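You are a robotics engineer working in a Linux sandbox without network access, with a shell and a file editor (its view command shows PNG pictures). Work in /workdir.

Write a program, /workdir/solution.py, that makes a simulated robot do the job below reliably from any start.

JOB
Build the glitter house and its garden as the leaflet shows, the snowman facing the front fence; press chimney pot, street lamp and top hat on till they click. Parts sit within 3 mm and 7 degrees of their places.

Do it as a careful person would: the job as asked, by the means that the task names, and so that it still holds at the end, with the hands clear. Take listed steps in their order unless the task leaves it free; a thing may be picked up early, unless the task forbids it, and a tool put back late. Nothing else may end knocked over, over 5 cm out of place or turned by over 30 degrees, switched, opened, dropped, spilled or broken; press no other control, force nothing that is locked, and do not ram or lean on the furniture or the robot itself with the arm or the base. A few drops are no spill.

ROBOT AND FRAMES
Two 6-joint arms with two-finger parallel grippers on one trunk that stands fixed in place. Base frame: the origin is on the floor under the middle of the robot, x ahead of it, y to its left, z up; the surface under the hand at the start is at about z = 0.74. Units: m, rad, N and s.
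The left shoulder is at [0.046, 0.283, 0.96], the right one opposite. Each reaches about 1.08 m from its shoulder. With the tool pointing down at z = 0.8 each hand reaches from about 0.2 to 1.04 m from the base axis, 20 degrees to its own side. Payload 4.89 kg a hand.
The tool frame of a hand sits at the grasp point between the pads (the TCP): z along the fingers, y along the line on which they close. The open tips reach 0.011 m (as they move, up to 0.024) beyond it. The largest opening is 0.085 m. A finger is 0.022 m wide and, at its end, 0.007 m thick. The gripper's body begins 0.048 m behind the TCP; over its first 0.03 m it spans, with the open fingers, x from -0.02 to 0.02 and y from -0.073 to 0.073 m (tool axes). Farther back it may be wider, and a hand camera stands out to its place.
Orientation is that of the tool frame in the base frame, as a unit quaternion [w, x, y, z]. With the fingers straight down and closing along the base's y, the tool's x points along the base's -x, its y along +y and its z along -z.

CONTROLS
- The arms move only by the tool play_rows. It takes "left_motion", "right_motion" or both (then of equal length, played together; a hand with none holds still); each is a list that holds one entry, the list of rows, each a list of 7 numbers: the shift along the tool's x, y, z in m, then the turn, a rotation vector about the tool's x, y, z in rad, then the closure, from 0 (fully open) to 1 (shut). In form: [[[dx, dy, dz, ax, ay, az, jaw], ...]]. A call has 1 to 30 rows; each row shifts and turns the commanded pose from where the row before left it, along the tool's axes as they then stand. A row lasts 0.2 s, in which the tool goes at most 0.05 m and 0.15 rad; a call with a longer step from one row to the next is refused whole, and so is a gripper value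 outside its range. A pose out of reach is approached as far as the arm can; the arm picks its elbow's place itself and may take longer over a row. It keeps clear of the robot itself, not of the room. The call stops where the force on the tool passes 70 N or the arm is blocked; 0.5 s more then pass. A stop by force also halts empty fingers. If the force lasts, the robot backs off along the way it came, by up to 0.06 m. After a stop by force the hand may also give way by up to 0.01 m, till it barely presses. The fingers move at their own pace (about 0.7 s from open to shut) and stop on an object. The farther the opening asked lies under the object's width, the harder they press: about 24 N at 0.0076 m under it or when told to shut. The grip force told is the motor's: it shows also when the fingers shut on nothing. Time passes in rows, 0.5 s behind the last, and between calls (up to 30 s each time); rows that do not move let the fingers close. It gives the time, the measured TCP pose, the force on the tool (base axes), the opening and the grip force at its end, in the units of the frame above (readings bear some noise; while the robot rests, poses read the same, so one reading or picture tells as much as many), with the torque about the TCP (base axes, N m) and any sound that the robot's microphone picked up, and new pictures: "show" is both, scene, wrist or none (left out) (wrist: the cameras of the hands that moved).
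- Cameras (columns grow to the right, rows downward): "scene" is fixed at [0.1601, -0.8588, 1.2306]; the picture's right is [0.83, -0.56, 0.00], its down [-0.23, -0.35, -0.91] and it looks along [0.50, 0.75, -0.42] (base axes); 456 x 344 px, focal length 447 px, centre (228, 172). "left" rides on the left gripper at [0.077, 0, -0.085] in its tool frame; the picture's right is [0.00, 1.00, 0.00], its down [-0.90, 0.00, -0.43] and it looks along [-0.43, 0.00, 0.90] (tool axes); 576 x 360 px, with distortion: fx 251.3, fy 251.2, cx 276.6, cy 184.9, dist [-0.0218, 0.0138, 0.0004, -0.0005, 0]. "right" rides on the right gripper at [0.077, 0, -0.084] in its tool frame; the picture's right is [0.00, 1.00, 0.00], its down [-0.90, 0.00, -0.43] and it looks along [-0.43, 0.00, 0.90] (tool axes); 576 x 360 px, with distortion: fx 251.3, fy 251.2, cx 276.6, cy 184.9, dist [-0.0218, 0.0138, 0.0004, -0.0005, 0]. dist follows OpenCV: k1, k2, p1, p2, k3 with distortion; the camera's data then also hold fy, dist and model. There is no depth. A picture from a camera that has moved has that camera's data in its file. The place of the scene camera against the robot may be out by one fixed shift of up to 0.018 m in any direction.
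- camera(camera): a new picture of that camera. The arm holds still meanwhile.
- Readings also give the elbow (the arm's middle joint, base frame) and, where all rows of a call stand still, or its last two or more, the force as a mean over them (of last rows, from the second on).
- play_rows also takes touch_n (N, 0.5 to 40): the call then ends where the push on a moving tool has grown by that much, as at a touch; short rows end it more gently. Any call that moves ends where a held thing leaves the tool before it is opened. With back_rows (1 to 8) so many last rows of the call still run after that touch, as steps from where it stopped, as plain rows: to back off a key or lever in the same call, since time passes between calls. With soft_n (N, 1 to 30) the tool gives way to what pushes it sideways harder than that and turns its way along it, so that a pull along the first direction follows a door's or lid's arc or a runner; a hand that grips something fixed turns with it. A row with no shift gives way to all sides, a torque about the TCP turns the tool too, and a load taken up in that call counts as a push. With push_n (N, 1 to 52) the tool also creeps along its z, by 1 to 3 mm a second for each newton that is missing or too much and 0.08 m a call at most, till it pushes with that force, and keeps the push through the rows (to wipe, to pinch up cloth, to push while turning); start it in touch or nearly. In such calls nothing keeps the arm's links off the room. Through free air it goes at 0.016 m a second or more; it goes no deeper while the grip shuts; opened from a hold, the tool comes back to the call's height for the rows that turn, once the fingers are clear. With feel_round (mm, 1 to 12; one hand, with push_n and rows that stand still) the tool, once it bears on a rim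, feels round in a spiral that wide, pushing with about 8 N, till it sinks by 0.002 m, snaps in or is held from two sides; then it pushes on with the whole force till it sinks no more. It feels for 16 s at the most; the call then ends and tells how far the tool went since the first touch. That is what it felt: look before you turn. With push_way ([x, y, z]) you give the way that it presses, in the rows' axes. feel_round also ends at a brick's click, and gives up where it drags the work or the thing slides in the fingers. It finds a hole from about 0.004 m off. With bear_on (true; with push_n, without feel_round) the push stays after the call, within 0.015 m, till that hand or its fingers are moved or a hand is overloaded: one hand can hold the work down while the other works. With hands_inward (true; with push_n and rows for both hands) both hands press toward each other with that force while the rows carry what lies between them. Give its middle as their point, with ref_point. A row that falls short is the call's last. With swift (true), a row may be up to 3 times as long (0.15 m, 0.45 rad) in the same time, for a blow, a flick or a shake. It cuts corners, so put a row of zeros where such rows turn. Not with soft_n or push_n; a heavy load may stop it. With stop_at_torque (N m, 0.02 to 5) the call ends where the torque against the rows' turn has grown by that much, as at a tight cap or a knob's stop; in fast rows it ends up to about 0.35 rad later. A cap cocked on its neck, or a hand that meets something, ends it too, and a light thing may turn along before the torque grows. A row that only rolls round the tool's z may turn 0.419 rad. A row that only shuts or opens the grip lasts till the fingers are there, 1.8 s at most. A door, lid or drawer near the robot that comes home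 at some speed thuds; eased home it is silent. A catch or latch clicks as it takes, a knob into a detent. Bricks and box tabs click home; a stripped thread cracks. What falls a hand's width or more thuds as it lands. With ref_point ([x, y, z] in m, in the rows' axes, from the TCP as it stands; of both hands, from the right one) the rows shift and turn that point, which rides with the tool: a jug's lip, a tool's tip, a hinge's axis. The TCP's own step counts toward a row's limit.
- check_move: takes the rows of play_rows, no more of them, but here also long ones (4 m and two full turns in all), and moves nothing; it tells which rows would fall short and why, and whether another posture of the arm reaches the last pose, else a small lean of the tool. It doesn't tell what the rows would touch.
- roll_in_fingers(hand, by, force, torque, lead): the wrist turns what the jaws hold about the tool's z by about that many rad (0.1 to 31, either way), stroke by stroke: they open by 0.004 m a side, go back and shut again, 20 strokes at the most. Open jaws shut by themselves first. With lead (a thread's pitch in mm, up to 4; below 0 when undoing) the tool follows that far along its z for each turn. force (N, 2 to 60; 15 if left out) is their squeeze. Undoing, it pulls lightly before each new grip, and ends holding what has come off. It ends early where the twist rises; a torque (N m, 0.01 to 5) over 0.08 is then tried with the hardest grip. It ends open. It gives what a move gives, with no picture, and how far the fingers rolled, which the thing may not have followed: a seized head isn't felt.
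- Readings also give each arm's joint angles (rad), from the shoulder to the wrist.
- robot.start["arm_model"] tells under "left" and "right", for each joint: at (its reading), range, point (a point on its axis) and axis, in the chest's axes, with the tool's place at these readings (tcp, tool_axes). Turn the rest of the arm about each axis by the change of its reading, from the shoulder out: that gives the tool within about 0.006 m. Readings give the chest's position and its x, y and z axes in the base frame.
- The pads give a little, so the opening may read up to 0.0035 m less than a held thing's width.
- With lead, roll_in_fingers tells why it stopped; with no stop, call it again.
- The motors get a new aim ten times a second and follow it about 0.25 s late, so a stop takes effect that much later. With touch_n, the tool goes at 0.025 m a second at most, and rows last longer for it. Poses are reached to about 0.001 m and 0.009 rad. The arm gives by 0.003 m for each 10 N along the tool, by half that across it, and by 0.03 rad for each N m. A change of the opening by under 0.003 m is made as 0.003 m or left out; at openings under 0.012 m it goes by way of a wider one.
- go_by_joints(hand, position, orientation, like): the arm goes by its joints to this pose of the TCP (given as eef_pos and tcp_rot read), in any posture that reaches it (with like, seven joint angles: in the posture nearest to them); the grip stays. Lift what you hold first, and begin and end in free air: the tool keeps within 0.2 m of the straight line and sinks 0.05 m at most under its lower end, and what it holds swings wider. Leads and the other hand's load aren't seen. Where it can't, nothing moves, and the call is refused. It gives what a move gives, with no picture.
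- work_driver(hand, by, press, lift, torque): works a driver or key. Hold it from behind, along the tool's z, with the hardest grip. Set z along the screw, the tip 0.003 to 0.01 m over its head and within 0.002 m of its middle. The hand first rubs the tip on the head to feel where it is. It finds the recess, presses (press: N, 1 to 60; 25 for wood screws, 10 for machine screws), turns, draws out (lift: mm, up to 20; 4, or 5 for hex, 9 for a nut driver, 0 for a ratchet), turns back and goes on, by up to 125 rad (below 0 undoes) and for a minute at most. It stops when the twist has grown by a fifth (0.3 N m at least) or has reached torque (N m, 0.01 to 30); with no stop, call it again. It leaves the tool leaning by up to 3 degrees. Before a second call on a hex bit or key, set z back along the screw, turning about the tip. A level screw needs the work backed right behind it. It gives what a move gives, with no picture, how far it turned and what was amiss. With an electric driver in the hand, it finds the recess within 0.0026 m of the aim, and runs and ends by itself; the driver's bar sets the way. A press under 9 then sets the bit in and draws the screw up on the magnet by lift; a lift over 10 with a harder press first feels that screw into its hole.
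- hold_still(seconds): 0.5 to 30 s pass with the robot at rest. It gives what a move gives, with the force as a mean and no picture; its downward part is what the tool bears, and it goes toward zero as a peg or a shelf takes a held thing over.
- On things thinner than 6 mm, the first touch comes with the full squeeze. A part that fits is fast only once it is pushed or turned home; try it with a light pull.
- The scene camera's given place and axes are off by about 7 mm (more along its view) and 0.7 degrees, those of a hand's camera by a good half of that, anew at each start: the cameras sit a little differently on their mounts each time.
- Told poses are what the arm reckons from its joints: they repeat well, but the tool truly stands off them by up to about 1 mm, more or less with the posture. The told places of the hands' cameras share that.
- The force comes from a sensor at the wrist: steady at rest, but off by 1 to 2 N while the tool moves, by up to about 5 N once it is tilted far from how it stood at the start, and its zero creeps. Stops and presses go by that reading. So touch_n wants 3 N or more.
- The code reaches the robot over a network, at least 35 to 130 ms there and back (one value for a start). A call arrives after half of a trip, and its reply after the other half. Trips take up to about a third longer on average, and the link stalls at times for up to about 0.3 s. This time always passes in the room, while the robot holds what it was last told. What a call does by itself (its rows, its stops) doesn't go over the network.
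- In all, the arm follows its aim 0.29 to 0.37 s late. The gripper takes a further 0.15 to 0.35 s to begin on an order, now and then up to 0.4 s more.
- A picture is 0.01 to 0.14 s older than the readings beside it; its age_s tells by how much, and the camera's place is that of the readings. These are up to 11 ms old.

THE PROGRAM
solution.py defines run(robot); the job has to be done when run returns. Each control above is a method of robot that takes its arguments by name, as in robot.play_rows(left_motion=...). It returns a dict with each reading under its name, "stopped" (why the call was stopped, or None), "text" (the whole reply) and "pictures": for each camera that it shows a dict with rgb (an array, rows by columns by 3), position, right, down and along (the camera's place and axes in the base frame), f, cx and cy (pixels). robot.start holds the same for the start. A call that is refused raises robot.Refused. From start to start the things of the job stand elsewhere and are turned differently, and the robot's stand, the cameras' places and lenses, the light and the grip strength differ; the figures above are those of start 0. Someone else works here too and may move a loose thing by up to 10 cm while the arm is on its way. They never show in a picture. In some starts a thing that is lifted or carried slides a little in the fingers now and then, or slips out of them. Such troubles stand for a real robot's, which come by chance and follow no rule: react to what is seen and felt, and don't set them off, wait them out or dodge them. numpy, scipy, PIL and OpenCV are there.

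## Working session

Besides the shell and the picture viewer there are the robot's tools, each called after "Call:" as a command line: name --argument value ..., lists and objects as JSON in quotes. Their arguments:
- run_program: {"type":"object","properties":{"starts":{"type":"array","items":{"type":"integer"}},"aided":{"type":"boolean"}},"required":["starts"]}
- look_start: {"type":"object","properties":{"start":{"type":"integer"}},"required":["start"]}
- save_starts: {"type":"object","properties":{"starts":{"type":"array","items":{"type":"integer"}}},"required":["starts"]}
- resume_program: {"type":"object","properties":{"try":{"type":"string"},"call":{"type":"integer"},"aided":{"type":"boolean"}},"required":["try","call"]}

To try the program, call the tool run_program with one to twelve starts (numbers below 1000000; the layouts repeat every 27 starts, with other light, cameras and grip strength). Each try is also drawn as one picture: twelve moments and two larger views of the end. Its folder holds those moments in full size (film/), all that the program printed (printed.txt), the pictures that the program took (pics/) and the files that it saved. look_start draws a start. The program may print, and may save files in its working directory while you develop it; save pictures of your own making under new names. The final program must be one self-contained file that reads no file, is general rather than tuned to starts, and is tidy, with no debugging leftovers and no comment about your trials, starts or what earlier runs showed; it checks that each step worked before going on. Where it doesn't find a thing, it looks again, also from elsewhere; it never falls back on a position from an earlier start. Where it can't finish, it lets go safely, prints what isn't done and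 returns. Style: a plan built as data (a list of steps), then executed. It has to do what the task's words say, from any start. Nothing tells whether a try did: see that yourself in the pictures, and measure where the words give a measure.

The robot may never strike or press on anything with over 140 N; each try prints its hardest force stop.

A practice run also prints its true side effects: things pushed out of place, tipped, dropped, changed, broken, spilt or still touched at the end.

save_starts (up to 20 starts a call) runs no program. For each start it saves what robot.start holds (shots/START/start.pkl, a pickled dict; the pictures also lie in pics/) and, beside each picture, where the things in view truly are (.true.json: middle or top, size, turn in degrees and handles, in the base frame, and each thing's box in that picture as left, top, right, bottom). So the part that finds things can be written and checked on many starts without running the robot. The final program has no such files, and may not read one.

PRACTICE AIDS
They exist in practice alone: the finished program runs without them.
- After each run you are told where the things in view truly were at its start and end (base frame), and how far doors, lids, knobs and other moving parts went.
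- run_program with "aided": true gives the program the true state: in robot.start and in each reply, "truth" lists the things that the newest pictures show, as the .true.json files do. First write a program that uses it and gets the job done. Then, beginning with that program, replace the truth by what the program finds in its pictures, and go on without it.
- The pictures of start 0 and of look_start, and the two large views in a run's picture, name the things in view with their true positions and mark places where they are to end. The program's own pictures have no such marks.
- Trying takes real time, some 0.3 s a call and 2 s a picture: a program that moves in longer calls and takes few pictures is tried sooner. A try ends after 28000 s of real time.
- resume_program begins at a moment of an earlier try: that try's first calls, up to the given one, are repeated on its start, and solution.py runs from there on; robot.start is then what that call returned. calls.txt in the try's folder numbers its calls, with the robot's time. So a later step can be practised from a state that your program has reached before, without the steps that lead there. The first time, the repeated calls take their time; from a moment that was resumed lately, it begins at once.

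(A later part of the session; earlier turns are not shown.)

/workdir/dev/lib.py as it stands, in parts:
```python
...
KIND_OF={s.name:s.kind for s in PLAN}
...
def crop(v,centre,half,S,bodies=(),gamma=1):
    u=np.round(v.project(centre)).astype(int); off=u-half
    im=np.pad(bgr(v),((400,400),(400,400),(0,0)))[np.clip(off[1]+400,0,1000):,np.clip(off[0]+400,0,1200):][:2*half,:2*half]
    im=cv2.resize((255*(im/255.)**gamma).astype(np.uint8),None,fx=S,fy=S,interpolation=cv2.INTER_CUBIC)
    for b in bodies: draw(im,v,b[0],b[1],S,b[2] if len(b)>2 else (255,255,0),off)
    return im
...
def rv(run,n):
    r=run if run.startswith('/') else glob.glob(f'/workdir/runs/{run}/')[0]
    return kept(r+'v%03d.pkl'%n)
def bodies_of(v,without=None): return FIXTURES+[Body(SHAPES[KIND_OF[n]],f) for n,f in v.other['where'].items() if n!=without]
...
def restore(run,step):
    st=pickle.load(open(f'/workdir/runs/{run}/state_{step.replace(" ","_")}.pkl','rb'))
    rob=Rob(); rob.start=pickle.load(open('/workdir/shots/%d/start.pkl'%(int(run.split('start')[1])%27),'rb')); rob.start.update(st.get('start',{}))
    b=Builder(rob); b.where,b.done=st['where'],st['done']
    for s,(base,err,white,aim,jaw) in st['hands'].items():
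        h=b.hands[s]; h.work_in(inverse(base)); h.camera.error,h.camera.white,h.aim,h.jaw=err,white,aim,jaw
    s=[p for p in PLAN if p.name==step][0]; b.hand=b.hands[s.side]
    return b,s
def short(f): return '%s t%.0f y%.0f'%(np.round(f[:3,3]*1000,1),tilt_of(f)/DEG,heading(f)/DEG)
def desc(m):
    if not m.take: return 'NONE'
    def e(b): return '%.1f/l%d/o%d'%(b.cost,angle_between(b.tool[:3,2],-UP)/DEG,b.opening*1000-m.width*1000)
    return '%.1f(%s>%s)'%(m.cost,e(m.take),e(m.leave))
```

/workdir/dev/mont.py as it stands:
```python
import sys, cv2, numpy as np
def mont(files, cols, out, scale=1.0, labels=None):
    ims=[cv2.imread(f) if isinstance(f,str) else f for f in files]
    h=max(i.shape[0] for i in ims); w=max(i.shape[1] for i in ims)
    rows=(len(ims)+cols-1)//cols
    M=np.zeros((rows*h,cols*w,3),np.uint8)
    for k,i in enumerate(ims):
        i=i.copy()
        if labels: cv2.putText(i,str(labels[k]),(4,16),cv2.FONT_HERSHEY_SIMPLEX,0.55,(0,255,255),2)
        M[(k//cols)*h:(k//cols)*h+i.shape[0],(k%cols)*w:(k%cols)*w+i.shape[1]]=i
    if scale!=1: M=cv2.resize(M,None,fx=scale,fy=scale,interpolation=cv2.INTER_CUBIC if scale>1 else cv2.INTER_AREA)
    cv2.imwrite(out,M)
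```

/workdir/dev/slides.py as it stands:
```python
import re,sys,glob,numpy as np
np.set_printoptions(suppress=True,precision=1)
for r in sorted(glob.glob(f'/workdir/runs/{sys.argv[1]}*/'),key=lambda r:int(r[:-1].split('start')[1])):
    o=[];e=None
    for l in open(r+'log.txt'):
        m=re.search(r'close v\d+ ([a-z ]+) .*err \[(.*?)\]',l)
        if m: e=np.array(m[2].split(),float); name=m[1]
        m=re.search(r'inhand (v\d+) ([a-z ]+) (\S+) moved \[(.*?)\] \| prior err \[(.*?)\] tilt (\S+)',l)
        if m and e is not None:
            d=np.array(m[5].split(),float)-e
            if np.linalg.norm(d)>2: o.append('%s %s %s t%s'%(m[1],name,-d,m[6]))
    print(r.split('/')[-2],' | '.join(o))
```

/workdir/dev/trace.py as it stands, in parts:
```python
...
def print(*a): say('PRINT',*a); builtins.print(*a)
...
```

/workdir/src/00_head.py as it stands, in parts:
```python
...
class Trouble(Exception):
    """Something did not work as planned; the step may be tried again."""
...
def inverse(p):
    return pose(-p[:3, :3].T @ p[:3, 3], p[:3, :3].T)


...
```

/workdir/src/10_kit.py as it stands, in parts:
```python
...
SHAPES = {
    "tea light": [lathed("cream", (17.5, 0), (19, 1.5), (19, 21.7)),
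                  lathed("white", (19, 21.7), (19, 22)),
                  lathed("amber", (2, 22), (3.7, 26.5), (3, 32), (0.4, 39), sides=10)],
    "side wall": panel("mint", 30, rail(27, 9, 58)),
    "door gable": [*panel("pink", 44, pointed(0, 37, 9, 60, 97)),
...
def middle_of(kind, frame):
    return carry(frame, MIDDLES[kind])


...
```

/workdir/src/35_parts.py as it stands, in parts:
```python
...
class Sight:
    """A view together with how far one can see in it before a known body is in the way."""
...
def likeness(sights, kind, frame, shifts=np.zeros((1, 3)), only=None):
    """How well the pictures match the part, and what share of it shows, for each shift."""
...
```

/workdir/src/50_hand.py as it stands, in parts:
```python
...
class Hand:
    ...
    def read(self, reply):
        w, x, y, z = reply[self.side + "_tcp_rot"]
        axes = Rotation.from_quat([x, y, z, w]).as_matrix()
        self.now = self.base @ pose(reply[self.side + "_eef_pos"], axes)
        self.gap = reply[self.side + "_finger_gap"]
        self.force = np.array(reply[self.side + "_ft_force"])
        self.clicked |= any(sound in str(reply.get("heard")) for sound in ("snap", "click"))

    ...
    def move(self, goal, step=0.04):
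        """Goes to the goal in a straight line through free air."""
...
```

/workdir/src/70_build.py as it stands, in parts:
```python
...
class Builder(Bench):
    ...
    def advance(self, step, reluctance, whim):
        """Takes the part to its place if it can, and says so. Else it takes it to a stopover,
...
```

View /workdir/v/a.png

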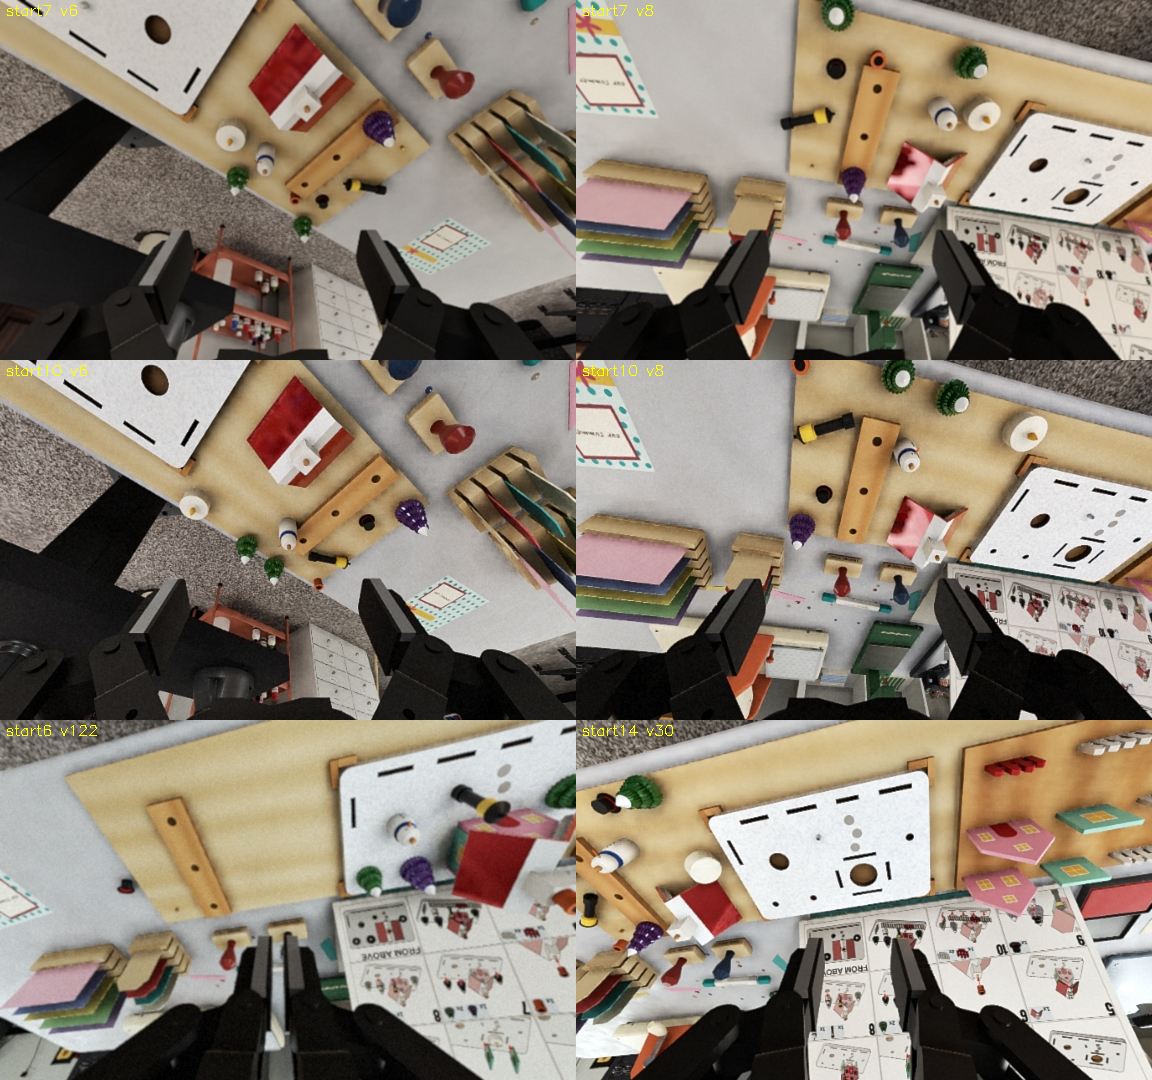

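```bash
cd /workdir; sed -n '/STEP street lamp/,/STEP snowman/p' runs/027_start19/log.txt | cut -c1-170 | head -14; sed -n '/STEP door gable/,/STEP roof/p' runs/027_start13/log.txt | cut -c1-150 | head -8; grep -c "  touch \[.* -[0-9]*\.[0-9]\] " runs/027_*/log.txt | tr '\n' ' '; python3 dev/slides.py 027 | cut -c1-420; cd dev; cat > g11.py <<'E'
from lib import *
import re,resource
a=[]
R='027_start13'; log=open(f'/workdir/runs/{R}/log.txt').read()
for n,name in re.findall(r'CONTRADICTS v(\d+) (.*)',log)[:2]:
    v=rv(R,int(n)); f=v.other['where'][name]; a.append(crop(v,middle_of(KIND_OF[name],f),90,2,[(SHAPES[KIND_OF[name]],f)])); print(likeness([Sight(v,bodies_of(v,name))],KIND_OF[name],f))
R='027_start19'; log=open(f'/workdir/runs/{R}/log.txt').read()
n=int(re.findall(r'close v(\d+) street lamp',log)[0]); f=rv(R,n+2).other['where']['street lamp']
for k in (n,n+1): a.append(crop(rv(R,k),middle_of('street lamp',f),60,3,[(SHAPES['street lamp'],f)]))
cv2.imwrite('/workdir/v/a.png',np.hstack(a))
print(resource.getrusage(0).ru_maxrss/1e3)
b,s=restore('027_start19','street lamp')
def pick(step,move,relief): print(desc(move),move.width,short(inverse(move.held))); raise Trouble('x')
b.pick=pick; b.where['street lamp']=f
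try: b.advance(s,0,0)
except Trouble as e: print(e)
print(resource.getrusage(0).ru_maxrss/1e3)
E
./py g11.py
```

```text
[427 959 1302] == STEP street lamp
[434 976 1318] close v109 street lamp 0.54 [  93.1 -430.7   -5. ] t86 y128 -
[436 976 1321] move 1.4 take 0.3 lean 36 open 30 leave 0.6 lean 50 open 28 to [-28. -14.   0.] t0 y0
[445 997 1338] PRINT street lamp: the fingers closed to 16 mm
[453 1016 1355] close v113 street lamp 0.55 [  93.2 -430.    -5. ] t86 y134 -
[455 1016 1357] move 1.5 take 0.3 lean 36 open 30 leave 0.6 lean 50 open 28 to [-28. -14.   0.] t0 y0
[462 1034 1374] PRINT street lamp: the fingers closed to 16 mm
[470 1053 1391] close v117 street lamp 0.54 [  93.5 -430.6   -5. ] t86 y135 -
[472 1053 1393] move 1.6 take 0.3 lean 36 open 30 leave 0.6 lean 50 open 28 to [-28. -14.   0.] t0 y0
[479 1071 1407] PRINT street lamp: the fingers closed to 16 mm
[487 1090 1423] close v121 street lamp 0.52 [  94.3 -429.9   -5. ] t86 y114 -
[489 1090 1424] move 1.7 take 0.3 lean 36 open 30 leave 0.6 lean 50 open 28 to [-28. -14.   0.] t0 y0
[496 1108 1440] PRINT street lamp: the fingers closed to 16 mm
[504 1127 1457] close v125 street lamp 0.52 [  94.7 -429.6   -5. ] t86 y126 -
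[150 358 570] == STEP door gable
[157 374 584] close v46 door gable 0.51 [  4.5 201.9 -13. ] t0 y0 err [-0.8 -1.3  0.5] tilt 0.0/0.0 yaw -0.2
[159 374 586] move 0.3 take 0.1 lean 0 open 23 leave 0.2 lean 0 open 21 to [10. 30. -9.] t0 y0
[163 386 594] CONTRADICTS v48 door gable
[163 386 594] PRINT door gable: it has been moved
[170 401 608] close v50 door gable 0.56 [  4.6 202.1 -13. ] t0 y0 err [-0.7 -1.2  0.5] tilt 0.0/0.0 yaw -0.2
[172 401 609] move 0.3 take 0.1 lean 0 open 23 leave 0.2 lean 0 open 21 to [10. 30. -9.] t0 y0
[178 414 622] picked gap 4.9 f 28
runs/027_start0/log.txt:5 runs/027_start1/log.txt:9 runs/027_start10/log.txt:3 runs/027_start13/log.txt:5 runs/027_start14/log.txt:0 runs/027_start15/log.txt:3 runs/027_start17/log.txt:4 runs/027_start18/log.txt:5 runs/027_start19/log.txt:5 runs/027_start5/log.txt:2 runs/027_start6/log.txt:3 runs/027_start7/log.txt:1 027_start0 v67 door gable [ 0.5 -2.3  1.4] t0.2/12.0 | v81 roof [ 0.9  0.6 -7. ] t0.3/0.0 | v86 roof [ 0.2  2.7 -2.8] t11.6/13.0
027_start1 v42 left wall [ 1.1 -1.9  0.4] t0.2/0.0 | v56 back gable [ 1.7 -0.8 -8.6] t0.3/0.0 | v99 left tree [ 0.6 -0.5 -3.1] t0.1/2.0 | v127 gate [ 1.8 -1.8  0.4] t0.2/0.0 | v155 side fence [ 1.7 -1.4 -0.8] t0.2/0.0
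027_start5 v42 left wall [-1.6 -1.2  0.1] t0.3/0.0 | v94 left tree [-0.3 -0.8 -3.5] t0.0/0.0 | v126 gate [-0.7 -2.  -0.3] t0.1/1.0 | v140 middle fence [ 0.2 -3.1 -0.5] t0.0/0.0 | v147 left fence [ 0.3 -2.2 -0. ] t0.2/0.0
027_start6 v43 right wall [-1.  -0.7 -5.4] t0.1/0.0 | v50 left wall [-0.6 -0.8 -5.4] t0.1/0.0 | v99 left tree [-0.8 -0.6 -2.1] t0.1/1.0
027_start7 v97 right wall [-2.1 -2.5 -0.1] t0.2/0.0 | v104 left wall [-1.9 -1.6  0.4] t0.1/0.0
027_start10 v90 back tree [-0.8  0.1 -3.2] t0.3/0.0
027_start13 v35 right wall [-1.4 -1.8 -0. ] t0.2/0.0 | v42 left wall [-1.9 -1.6 -4. ] t0.3/0.0 | v157 left fence [-0.8 -0.4 -4. ] t0.3/0.0 | v164 side fence [-0.4 -0.6 -3.3] t0.1/0.0
027_start14 
027_start15 v151 side fence [-2.  -0.2  0.6] t0.1/1.0
027_start17 
027_start18 v50 right wall [ 2.3  0.5 -0.4] t0.2/0.0 | v57 left wall [2.1 0.9 0.2] t0.2/0.0 | v153 middle fence [ 2.1  0.8 -0.2] t0.2/0.0 | v167 side fence [2.  0.9 0.2] t0.2/0.0
027_start19 v58 back gable [ -1.2   0.7 -10.4] t0.2/0.0 | v149 gate [-1.5  2.3  0.6] t0.2/1.0 | v156 right fence [-2.  -0.9  0.3] t0.1/0.0 | v163 middle fence [-1.9  2.2 -0.3] t0.2/0.0 | v170 left fence [-1.1  3.   0.1] t0.2/0.0
(array([0.146]), array([1.]))
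(array([0.149]), array([1.]))
127.912
1.4(0.3/l36/o18>0.6/l50/o16) 0.012 [-19.3   0.   49.6] t130 y180
x
335.736
```

View /workdir/v/a.png

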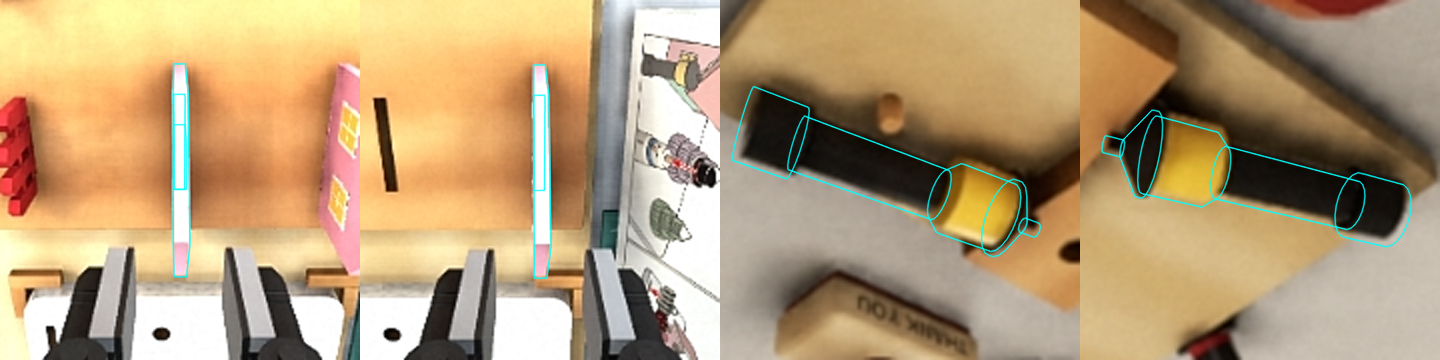

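```bash
cd /workdir && wc -l src/*.py && ls . dev && free -m && nproc
```

```text
  112 src/00_head.py
   86 src/05_solid.py
  183 src/10_kit.py
   48 src/15_gripper.py
   77 src/20_view.py
  127 src/30_plate.py
  265 src/35_parts.py
  153 src/38_find.py
   78 src/40_relief.py
  231 src/50_hand.py
  133 src/60_plan.py
   41 src/65_steps.py
  444 src/70_build.py
 1978 total
.:
__pycache__
bak
dev
pics
runs
shots
solution.py
src
start0
v

dev:
base.py
build.sh
c1.py
corr0R.npy
drops.py
e1.py
e2.py
ed.py
f1.py
f2.py
g1.py
g10.py
g11.py
g2.py
g3.py
g4.py
g5.py
g6.py
g7.py
g8.py
g9.py
lib.py
logtail.py
m1.py
m2.py
m3.py
m4.py
m5.py
m6.py
m7.py
m8.py
mont.py
p1.py
p2.py
plate0.py
plate1.py
py
resume.py
s1.py
s2.py
slides.py
smoke.py
sum.py
t2.py
t3.py
t_plate.py
trace.py
vis.py
x1.py
x2.py
x3.py
x4.py
x5.py
x6.py
               total        used        free      shared  buff/cache   available
Mem:            3984         354        3129          13         736        3629
Swap:              0           0           0
2
```

```bash
cd /workdir && cat src/00_head.py src/05_solid.py src/10_kit.py src/15_gripper.py src/20_view.py
```

```text
"""Builds the glitter house and its garden, step by step as the leaflet shows.

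Lengths are in metres, apart from the tables that describe the kit and the hand, which are in
millimetres. A pose is a 4 x 4 matrix. The kit frame lies in the middle of the base plate's top,
with x toward the back of the garden and z up. Once a hand has seen the plate, it works in that frame.
"""
import contextlib
import functools
import itertools
import math
from collections import namedtuple

import cv2
import numpy as np
from scipy.ndimage import map_coordinates
from scipy.optimize import least_squares
from scipy.spatial import ConvexHull
from scipy.spatial.transform import Rotation

MM = 0.001
DEG = math.pi / 180
UP = np.array([0.0, 0.0, 1.0])
DOWN = np.diag([-1.0, 1.0, -1.0])


class Trouble(Exception):
    """Something did not work as planned; the step may be tried again."""


# ---------------------------------------------------------------------------- geometry

def unit(v):
    v = np.asarray(v, float)
    return v / np.maximum(np.linalg.norm(v, axis=-1, keepdims=True), 1e-12)


def turn(vector):
    return cv2.Rodrigues(np.asarray(vector, float))[0]


def turn_vector(matrix):
    return Rotation.from_matrix(matrix).as_rotvec()


def yawed(angle):
    return turn([0, 0, angle])


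def pitched(angle):
    return turn([0, angle, 0])


def pose(place=(0, 0, 0), axes=np.eye(3)):
    result = np.eye(4)
    result[:3, :3], result[:3, 3] = axes, place
    return result


def inverse(p):
    return pose(-p[:3, :3].T @ p[:3, 3], p[:3, :3].T)


def carry(p, points):
    return np.asarray(points, float) @ p[:3, :3].T + p[:3, 3]


def carry_all(poses, points):
    poses = np.asarray(poses)
    return points @ poses[:, :3, :3].transpose(0, 2, 1) + poses[:, None, :3, 3]


def shifted(p, by):
    return pose(p[:3, 3] + by, p[:3, :3])


def raised(p, by):
    return shifted(p, UP * by)


def nudged(p, change):
    """The pose shifted and turned by six numbers in its own axes."""
    return p @ pose(change[:3], turn(change[3:6]))


def spun_about(p, point, vector):
    """The pose turned about a point by a rotation vector."""
    spin = turn(vector)
    return pose(point - spin @ point, spin) @ p


def heading(p):
    return math.atan2(p[1, 0], p[0, 0])


def wrapped(angle):
    return (angle + math.pi) % (2 * math.pi) - math.pi


def angle_between(a, b):
    return math.acos(np.clip(unit(a) @ unit(b), -1, 1))


def apart(a, b):
    """The distance and the angle between two poses."""
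    change = inverse(a) @ b
    return np.linalg.norm(change[:3, 3]), math.acos(np.clip((np.trace(change) - 2) / 2, -1, 1))


def swing(a, b):
    """The rotation vector of the shortest turn that brings direction a to b."""
    return unit(np.cross(a, b)) * angle_between(a, b)


# ---------------------------------------------------------------------------- solids

class Piece:
    """A convex solid of one colour, made from corners given in millimetres."""

    def __init__(self, corners, colour=None):
        corners = np.asarray(corners, float) * MM
        hull = ConvexHull(corners)
        self.corners, self.colour = corners[hull.vertices], colour
        self.planes = hull.equations[np.unique(hull.equations.round(6), axis=0, return_index=True)[1]]
        self.faces = corners[hull.simplices]

    def distance(self, points):
        """About how far the points lie outside; negative inside."""
        return (points @ self.planes[:, :3].T + self.planes[:, 3]).max(1)

    def hit(self, origin, rays):
        """How many ray lengths away each ray enters the piece; infinite for a miss."""
        height = self.planes[:, :3] @ origin + self.planes[:, 3]
        slope = rays @ self.planes[:, :3].T
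        slope[slope == 0] = 1e-12
        at = -height / slope
        enter = np.where(slope < 0, at, 0).max(1)
        leave = np.where(slope > 0, at, np.inf).min(1)
        return np.where(enter < leave, enter, np.inf)

    def skin(self, spacing):
        """Points all over the surface."""
        points = [self.corners]
        for a, b, c in self.faces:
            count = math.ceil(2 * max(map(np.linalg.norm, (b - a, c - a, c - b))) / spacing)
            i, j = np.triu_indices(count + 1)
            points.append(a + np.outer(i / count, b - a) + np.outer(1 - j / count, c - a))
        points = np.vstack(points[1:])
        thinned = np.unique(np.round(points / spacing), axis=0, return_index=True)[1]
        return np.vstack([self.corners, points[thinned]])


def box(xs, ys, zs, colour=None):
    return Piece([(x, y, z) for x in xs for y in ys for z in zs], colour)


def slab(xs, outline, colour=None):
    """An outline in y and z, drawn out along x."""
    return Piece([(x, y, z) for x in xs for y, z in outline], colour)


def lathed(colour, *profile, at=(0, 0), sides=20):
    """A round piece from its (radius, height) pairs."""
    angles = np.linspace(0, 2 * math.pi, sides, endpoint=False)
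    return Piece([(at[0] + r * math.cos(a), at[1] + r * math.sin(a), z)
                  for r, z in profile for a in angles], colour)


def first_hits(pieces, frame, origin, rays):
    """For each ray the index of the piece that it meets first (or -1), and how far away."""
    local = inverse(frame)
    origin, rays = carry(local, origin), rays @ local[:3, :3].T
    depths = np.array([piece.hit(origin, rays) for piece in pieces])
    nearest = depths.min(0)
    return np.where(np.isfinite(nearest), depths.argmin(0), -1), nearest


class Body:
    """Pieces at a pose."""

    def __init__(self, pieces, frame):
        self.pieces, self.frame = pieces, frame
        corners = carry(frame, np.vstack([piece.corners for piece in pieces]))
        self.low, self.high = corners.min(0), corners.max(0)


def clearance(points, bodies, limit):
    """The least distance from the points to any of the bodies, up to a limit."""
    least, low, high = limit, points.min(0), points.max(0)
    for body in bodies:
        if np.all(low < body.high + least) and np.all(high > body.low - least):
            near = points[points[:, 2] < body.high[2] + least]
            near = near[np.all((near > body.low - least) & (near < body.high + least), 1)]
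            if len(near):
                local = carry(inverse(body.frame), near)
                least = min(least, *(piece.distance(local).min() for piece in body.pieces))
        if least <= 0:
            break
    return least

# ---------------------------------------------------------------------------- the kit (mm)

TABLE_HEIGHT = 0.74
PLATE_HALF = (85, 130)
TABLE, BOARD, RACK = -22, -13, -4

# The plate's slots (x, y, length along x, length along y) and holes (x, y, diameter).
OPENINGS = (
    (-28, -127, 36.5, 5.5), (-64, -83, 5.5, 36.5), (-64, -24, 5.5, 36.5), (-64, 30, 5.5, 26.5),
    (-64, 84, 5.5, 36.5), (40, -4.5, 30.5, 5.5), (40, 64.5, 30.5, 5.5), (10, 30, 5.5, 44.5),
    (70, 30, 5.5, 44.5), (64, -110, 10.5), (64, -50, 10.5), (-4, 96, 10.5), (-4, -76, 26.9),
    (40, 30, 38.8))
LAMP_PEG = (-28, -14)

# The slots of the rack beside the plate, in which the flat parts come.
RACK_SLOTS = [pose(np.array([x, y, BOARD]) * MM) for y in (202, 295, 380) for x in (-65, 5, 75)]

MOUTHS = [Body([box((-3.5, 3.5), (-23, 23), (8, 9))], slot) for slot in RACK_SLOTS] + [
    Body([box((x - size[0] / 2, x + size[0] / 2), (y - size[-1] / 2, y + size[-1] / 2), (-1, 0))], pose())
    for x, y, *size in OPENINGS]

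# What things can rest on.
FLOORS = (
    box((-146, 500), (-1100, 700), (TABLE - 30, TABLE)),
    box((-132, 101), (-438, 428), (TABLE, BOARD)),
    box((-85, 95), (-362, -318), (BOARD, RACK)),
    box((-85, 95), (160, 420), (BOARD, RACK)),
    box((-80, 90), (-140, 130), (BOARD, 0)))

# What stands round the work: pegs, the plate's brackets, leaflet, stamps and paper racks.
FURNITURE = (
    lathed(None, (3, 0), (3, 8), at=LAMP_PEG, sides=8),
    lathed(None, (3, BOARD), (3, BOARD + 8), at=(75, -405), sides=8),
    *(box(xs, ys, (BOARD, RACK)) for xs in ((-87, -60), (75, 98))
      for ys in ((-148, -120), (105, 133))),
    Piece([(x, y, z) for y in (-162, 380) for x, z in ((110, TABLE), (285, 240), (300, TABLE))]),
    *(piece for y in (-240, -340) for piece in (
        box((138, 180), (y - 35, y + 35), (TABLE, 2)),
        lathed(None, (9, 0), (18, 45), (10, 62), at=(159, y), sides=8))),
    Piece([(x, y, z) for x, y in ((127, -442), (123, -517), (238, -524), (242, -448))
           for z in (TABLE, 17)]),
    box((126, 240), (-508, -455), (17, 96)),
    box((128, 250), (-900, -565), (TABLE, 105)))


def tree(colour, radii):
    """Tiers of 12 mm on a trunk, under a tip of snow."""
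    tiers = [lathed(colour, (r - 0.4, z), (r - 0.4, z + 9.5), (upper, z + 12))
             for z, r, upper in zip(itertools.count(8.8, 12), radii, radii[1:] + (6.5,))]
    top = 8.8 + 12 * len(radii)
    return [lathed("wood", (4, 0), (5, 1), (5, 8.8)), *tiers,
            lathed("white", (6.5, top), (0.5, top + 11))]


def panel(colour, tab, *outlines):
    """Flat pieces, 5 mm thick, over a tab."""
    tab_outline = [(y * s, z) for s in (-1, 1) for y, z in
                   ((tab / 2 - 1.5, 0), (tab / 2, 1.5), (tab / 2, 9))]
    return [slab((-2.5, 2.5), outline, colour) for outline in (tab_outline, *outlines)]


def pointed(y, half, bottom, shoulder, top):
    return [(y - half, bottom), (y + half, bottom), (y - half, shoulder), (y + half, shoulder),
            (y, top)]


def rail(half, bottom, top):
    return [(y, z) for y in (-half, half) for z in (bottom, top)]


def roof_side(side):
    return [slab((-43, 43), [(side * y, z) for y, z in outline], colour) for colour, outline in (
        ("red", ((47.5, 0), (50, 2.2), (13.5, 38), (11.3, 35.8))),
        ("white", ((13.5, 38), (11.3, 35.8), (0, 47), (0, 51.3))))]


SHAPES = {
    "tea light": [lathed("cream", (17.5, 0), (19, 1.5), (19, 21.7)),
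                  lathed("white", (19, 21.7), (19, 22)),
                  lathed("amber", (2, 22), (3.7, 26.5), (3, 32), (0.4, 39), sides=10)],
    "side wall": panel("mint", 30, rail(27, 9, 58)),
    "door gable": [*panel("pink", 44, pointed(0, 37, 9, 60, 97)),
                   slab((-2.6, 2.6), rail(10, 9, 35) + rail(7.5, 39, 40) + rail(3, 42, 43), "crimson")],
    "back gable": panel("pink", 44, pointed(0, 37, 9, 60, 97)),
    "roof": [*roof_side(-1), *roof_side(1), box((-11, 11), (-11, 11), (42, 70.5), "white"),
             lathed("wood", (3, 70), (3, 76.5), (1.8, 78), sides=10)],
    "chimney pot": [lathed("clay", (7.5, 0), (7.5, 13.5)), lathed("clay", (8.3, 13.5), (8.3, 16)),
                    lathed("black", (5.2, 15), (5.2, 16.1)), lathed("umber", (3.6, -0.1), (3.6, 1))],
    "tall tree": tree("purple", (18.5, 15.5, 12, 9)),
    "small tree": tree("green", (16.5, 13, 9)),
    "snowman": [lathed("white", (12, 0), (13, 1), (13, 29), (11, 32)),
                lathed("blue", (11.8, 32), (11.8, 36)),
                lathed("white", (10.7, 36), (10.7, 48), (7.5, 51)),
                lathed("wood", (3, 51), (3, 57.5), (1.8, 59), sides=10),
                Piece([(-19, 0, 42), (-9, -2, 42), (-9, 2, 42), (-9, 0, 40), (-9, 0, 44)], "clay")],
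    "street lamp": [lathed("black", (8, 0), (8, 12)), lathed("black", (6, 12), (6, 47)),
                    lathed("yellow", (6, 47), (8.5, 50), (8.5, 64)),
                    lathed("black", (9.5, 64), (9.5, 65), (2, 70)),
                    lathed("black", (1.8, 70), (1.8, 74), sides=8)],
    "top hat": [lathed("black", (12, 0), (12, 1.5)), lathed("red", (8.3, 1.5), (8.3, 5.3)),
                lathed("black", (8, 5.3), (8, 16))],
    "gate": panel("red", 26, rail(23, 9, 13), rail(23, 24, 28),
                  *(pointed(y, 4, 9, top - 4, top)
                    for y, top in ((-19, 41), (-6.3, 46), (6.3, 46), (19, 41)))),
    "fence": panel("pale", 36, rail(28, 9, 13), rail(28, 24, 28),
                   *(pointed(y, 4, 9, 34.3, 38.5) for y in (-24, -12, 0, 12, 24))),
}

# The snowman's buttons and eyes.
COALS = np.array([(-13.1, 0, 14), (-13.1, 0, 19), (-13.1, 0, 24),
                  (-9.9, -4.4, 45.3), (-9.9, 4.4, 45.3)]) * MM

# key, radius: the colour that gives a part away, and the size of that patch; tilts: how the part
# rests on a level top (upright, lying, upside down); turns: how many ways round it looks and fits
# the same (0 for a round part); squeeze: how far under its width the jaws are told to close.
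Kind = namedtuple("Kind", "key radius tilts turns squeeze")
KINDS = {
    "roof": Kind("red", 35, (0, 90), 2, 10),
    "tall tree": Kind("purple", 16, (0, 106), 0, 7),
    "small tree": Kind("green", 14, (0, 108), 0, 7),
    "snowman": Kind("blue", 10, (0, 90), 1, 7),
    "street lamp": Kind("yellow", 8, (0, 89), 0, 12),
    "tea light": Kind("amber", 4, (0, 90), 0, 3.6),
    "chimney pot": Kind("clay", 8, (0, 90, 180), 0, 11),
    "top hat": Kind("black", 9, (0, 105, 180), 0, 11),
    "door gable": Kind("pink", 30, (0, 90), 2, 7),
    "back gable": Kind("pink", 30, (0, 90), 2, 7),
    "side wall": Kind("mint", 24, (0, 90), 2, 7),
    "gate": Kind("red", 18, (0, 90), 2, 7),
    "fence": Kind("pale", 18, (0, 90), 2, 7),
}

# Where the pads may grip, best first: the width there, the ways (degrees) in which the jaws may
# stand, and the half breadth, bottom and top of the patch that they touch. By its ends, a round
# part is gripped along its axis.
FACES, EDGES, ENDS = (90, 270), (0, 180), (90, -90)
HOLDS = {
    "roof": [(22, (90,), 10, 53, 70), (22, (0,), 10, 53, 70)],
    "tall tree": [(37, (0,), 0, 10, 20)],
    "small tree": [(33, (0,), 0, 10, 20)],
    "snowman": [(26, range(0, 360, 20), 0, 2, 29)],
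    "street lamp": [(12, (0,), 0, 13, 46), (16, (0,), 0, 0, 12), (74, ENDS, 2, -2, 2)],
    "tea light": [(38, (0,), 0, 2, 21)],
    "chimney pot": [(15, (0,), 0, 0, 16), (16, ENDS, 4, -4, 4)],
    "top hat": [(16, (0,), 0, 2, 16), (16, ENDS, 4, -4, 4)],
    "door gable": [(5, FACES, 18, 40, 78), (74, EDGES, 2, 12, 58)],
    "back gable": [(5, FACES, 18, 40, 78), (74, EDGES, 2, 12, 58)],
    "side wall": [(5, FACES, 26, 25, 58), (54, EDGES, 2, 12, 58)],
    "gate": [(5, FACES, 22, 12, 38), (46, EDGES, 2, 10, 36)],
    "fence": [(5, FACES, 27, 12, 35), (56, EDGES, 2, 10, 35)],
}

PANELS = [kind for kind, holds in HOLDS.items() if holds[0][1] is FACES]
FIXTURES = [Body([piece], pose()) for piece in FLOORS + FURNITURE]
CORNERS = {kind: np.vstack([piece.corners for piece in pieces]) for kind, pieces in SHAPES.items()}
MIDDLES = {kind: UP * corners[:, 2].max() / 2 for kind, corners in CORNERS.items()}


@functools.lru_cache(None)
def part_skin(kind):
    return np.vstack([piece.skin(5 * MM) for piece in SHAPES[kind]])


def middle_of(kind, frame):
    return carry(frame, MIDDLES[kind])


def tilt_of(frame):
    return angle_between(frame[:3, 2], UP)


def lowest(kind, frame):
    return carry(frame, CORNERS[kind])[:, 2].min()


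def equivalents(kind, frame):
    """The poses in which the part looks and fits the same as in this one."""
    count = 1 if "gable" in kind and tilt_of(frame) < 20 * DEG else KINDS[kind].turns or 24
    if not KINDS[kind].turns and 20 * DEG < tilt_of(frame) < 160 * DEG:
        frame = frame @ pose(axes=yawed(math.atan2(frame[2, 1], frame[2, 0])))
    return np.array([frame @ pose(axes=yawed(2 * math.pi * i / count)) for i in range(count)])



# ---------------------------------------------------------------------------- the gripper (mm)

FULL_GAP = 85.3 * MM
PAD_HALF = 11 * MM

# Palm, camera, the box opposite it, body and wrist, each with the spacing of its test points.
HOUSING = (
    (box((-20, 20), (-30, 30), (-96, -48)), 8),
    (Piece([(x, y, z) for y in (-17, 17)
            for x, z in ((91, -79), (102, -100), (75, -114), (36, -128), (36, -114), (64, -91))]), 6),
    (box((-57, -30), (-20, 20), (-122, -79)), 6),
    (lathed(None, (34, -88), (43, -98), (43, -160), sides=12), 10),
    (lathed(None, (55, -160), (65, -300), sides=10), 18))


def tip_reach(gap):
    """How far the fingertips stand beyond the tool's origin at this opening."""
    lean = math.asin(gap / MM / 114.3 - 0.103)
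    return (57.15 * math.cos(lean) - 32.8) * MM


@functools.lru_cache(None)
def fingers(opening):
    """Pads, their backs and the links in the tool frame, for an opening in whole millimetres."""
    half, tip = opening / 2, tip_reach(opening * MM) / MM
    pad, elbow = (half, half + 7), (10, 64 + 0.17 * opening)
    layers = (
        ((9, pad, tip), (11, pad, tip - 2), (11, pad, tip - 38)),
        ((8, (half + 7, half + 11), tip - 6), (8, (half + 7, half + 14), tip - 12),
         (8, (half + 7, half + 16), tip - 38)),
        ((14, (half + 2, half + 16), tip - 37), (20, (half + 2, half + 27), tip - 45),
         (20, elbow, -66), (20, elbow, -100)))
    return [Piece([(s * x, side * y, z) for x, ys, z in part for y in ys for s in (-1, 1)])
            for part in layers for side in (-1, 1)]


@functools.lru_cache(None)
def hand_skin(opening):
    """Test points all over the hand and wrist, in the tool frame."""
    spaced = [*zip(fingers(opening), (4, 4, 4, 4, 7, 7)), *HOUSING]
    points = np.vstack([piece.skin(spacing * MM) for piece, spacing in spaced])
    return points[np.all([piece.distance(points) > -MM for piece, _ in spaced], 0)]


def whole_mm(length):
    return round(length / MM)

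# ---------------------------------------------------------------------------- pictures

class Camera:
    """What has been learnt about one camera: its mounting error and its colour cast."""

    def __init__(self):
        self.error = np.zeros(6)
        self.white = None


class View:
    """One picture with its geometry, and the pose and opening of the hand that took it."""

    def __init__(self, picture, camera, base, tool, gap):
        self.camera, self.tool, self.gap = camera, tool, gap
        self.rgb = np.asarray(picture["rgb"], np.float32) / 255
        self.soft = cv2.GaussianBlur(self.rgb, (0, 0), 0.7)
        u, _, vt = np.linalg.svd(np.array([picture[k] for k in ("right", "down", "along")]).T)
        self.told = base @ pose(picture["position"], u @ vt)
        self.focal = np.array([picture["f"], picture.get("fy", picture["f"])])
        self.centre = np.array([picture["cx"], picture["cy"]])
        self.dist = np.array(picture.get("dist", [0] * 5), float)
        self.size = np.array(self.rgb.shape[1::-1])
        self.cache = {}

    @property
    def eye(self):
        return nudged(self.told, self.camera.error)

    def project(self, points, eye=None):
        local = carry(inverse(self.eye if eye is None else eye), points)
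        depth = np.maximum(local[..., 2], 1e-3)
        x, y = np.clip(local[..., 0] / depth, -3, 3), np.clip(local[..., 1] / depth, -3, 3)
        k1, k2, p1, p2, k3 = self.dist
        r = x * x + y * y
        gain = 1 + r * (k1 + r * (k2 + r * k3))
        bent = np.stack([x * gain + 2 * p1 * x * y + p2 * (r + 2 * x * x),
                         y * gain + 2 * p2 * x * y + p1 * (r + 2 * y * y)], -1)
        return bent * self.focal + self.centre

    def rays(self, pixels):
        flat = ((np.asarray(pixels, float) - self.centre) / self.focal).reshape(-1, 1, 2)
        flat = cv2.undistortPoints(flat, np.eye(3), self.dist).reshape(-1, 2)
        return np.c_[flat, np.ones(len(flat))] @ self.eye[:3, :3].T

    def shows(self, pixels, margin=2):
        return np.all((pixels > margin) & (pixels < self.size - 1 - margin), -1)

    def sample(self, image, pixels, smooth=False):
        """The image's values at an array of pixels, given as rows by columns by 2."""
        return cv2.remap(image, np.asarray(pixels, np.float32), None,
                         cv2.INTER_CUBIC if smooth else cv2.INTER_LINEAR,
                         borderMode=cv2.BORDER_REPLICATE)


def flat_grid(frame, xs, ys, z=0.0):
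    x, y = np.meshgrid(xs, ys, indexing="ij")
    return carry(frame, np.stack([x, y, np.full_like(x, z)], -1))


def peak_offsets(response, steps, best):
    """Where along the steps each row's best peak lies, how high it is, and whether it is inside."""
    inner = np.clip(best, 1, len(steps) - 2)
    a, b, c = (response[np.arange(len(best)), inner + k] for k in (-1, 0, 1))
    fine = np.clip(0.5 * (a - c) / np.minimum(a - 2 * b + c, -1e-9), -1, 1)
    return steps[inner] + fine * (steps[1] - steps[0]), b, best == inner


def image_normals(view, points, tangents, outward):
    """Pixels of points on an outline, and the outline's outward normals in the picture."""
    pixels = view.project(points)
    along = unit(view.project(points + tangents * 1e-4) - pixels)
    normals = np.c_[along[:, 1], -along[:, 0]]
    side = np.sum((view.project(points + outward * 1e-4) - pixels) * normals, 1)
    return pixels, normals * np.sign(side)[:, None]
```

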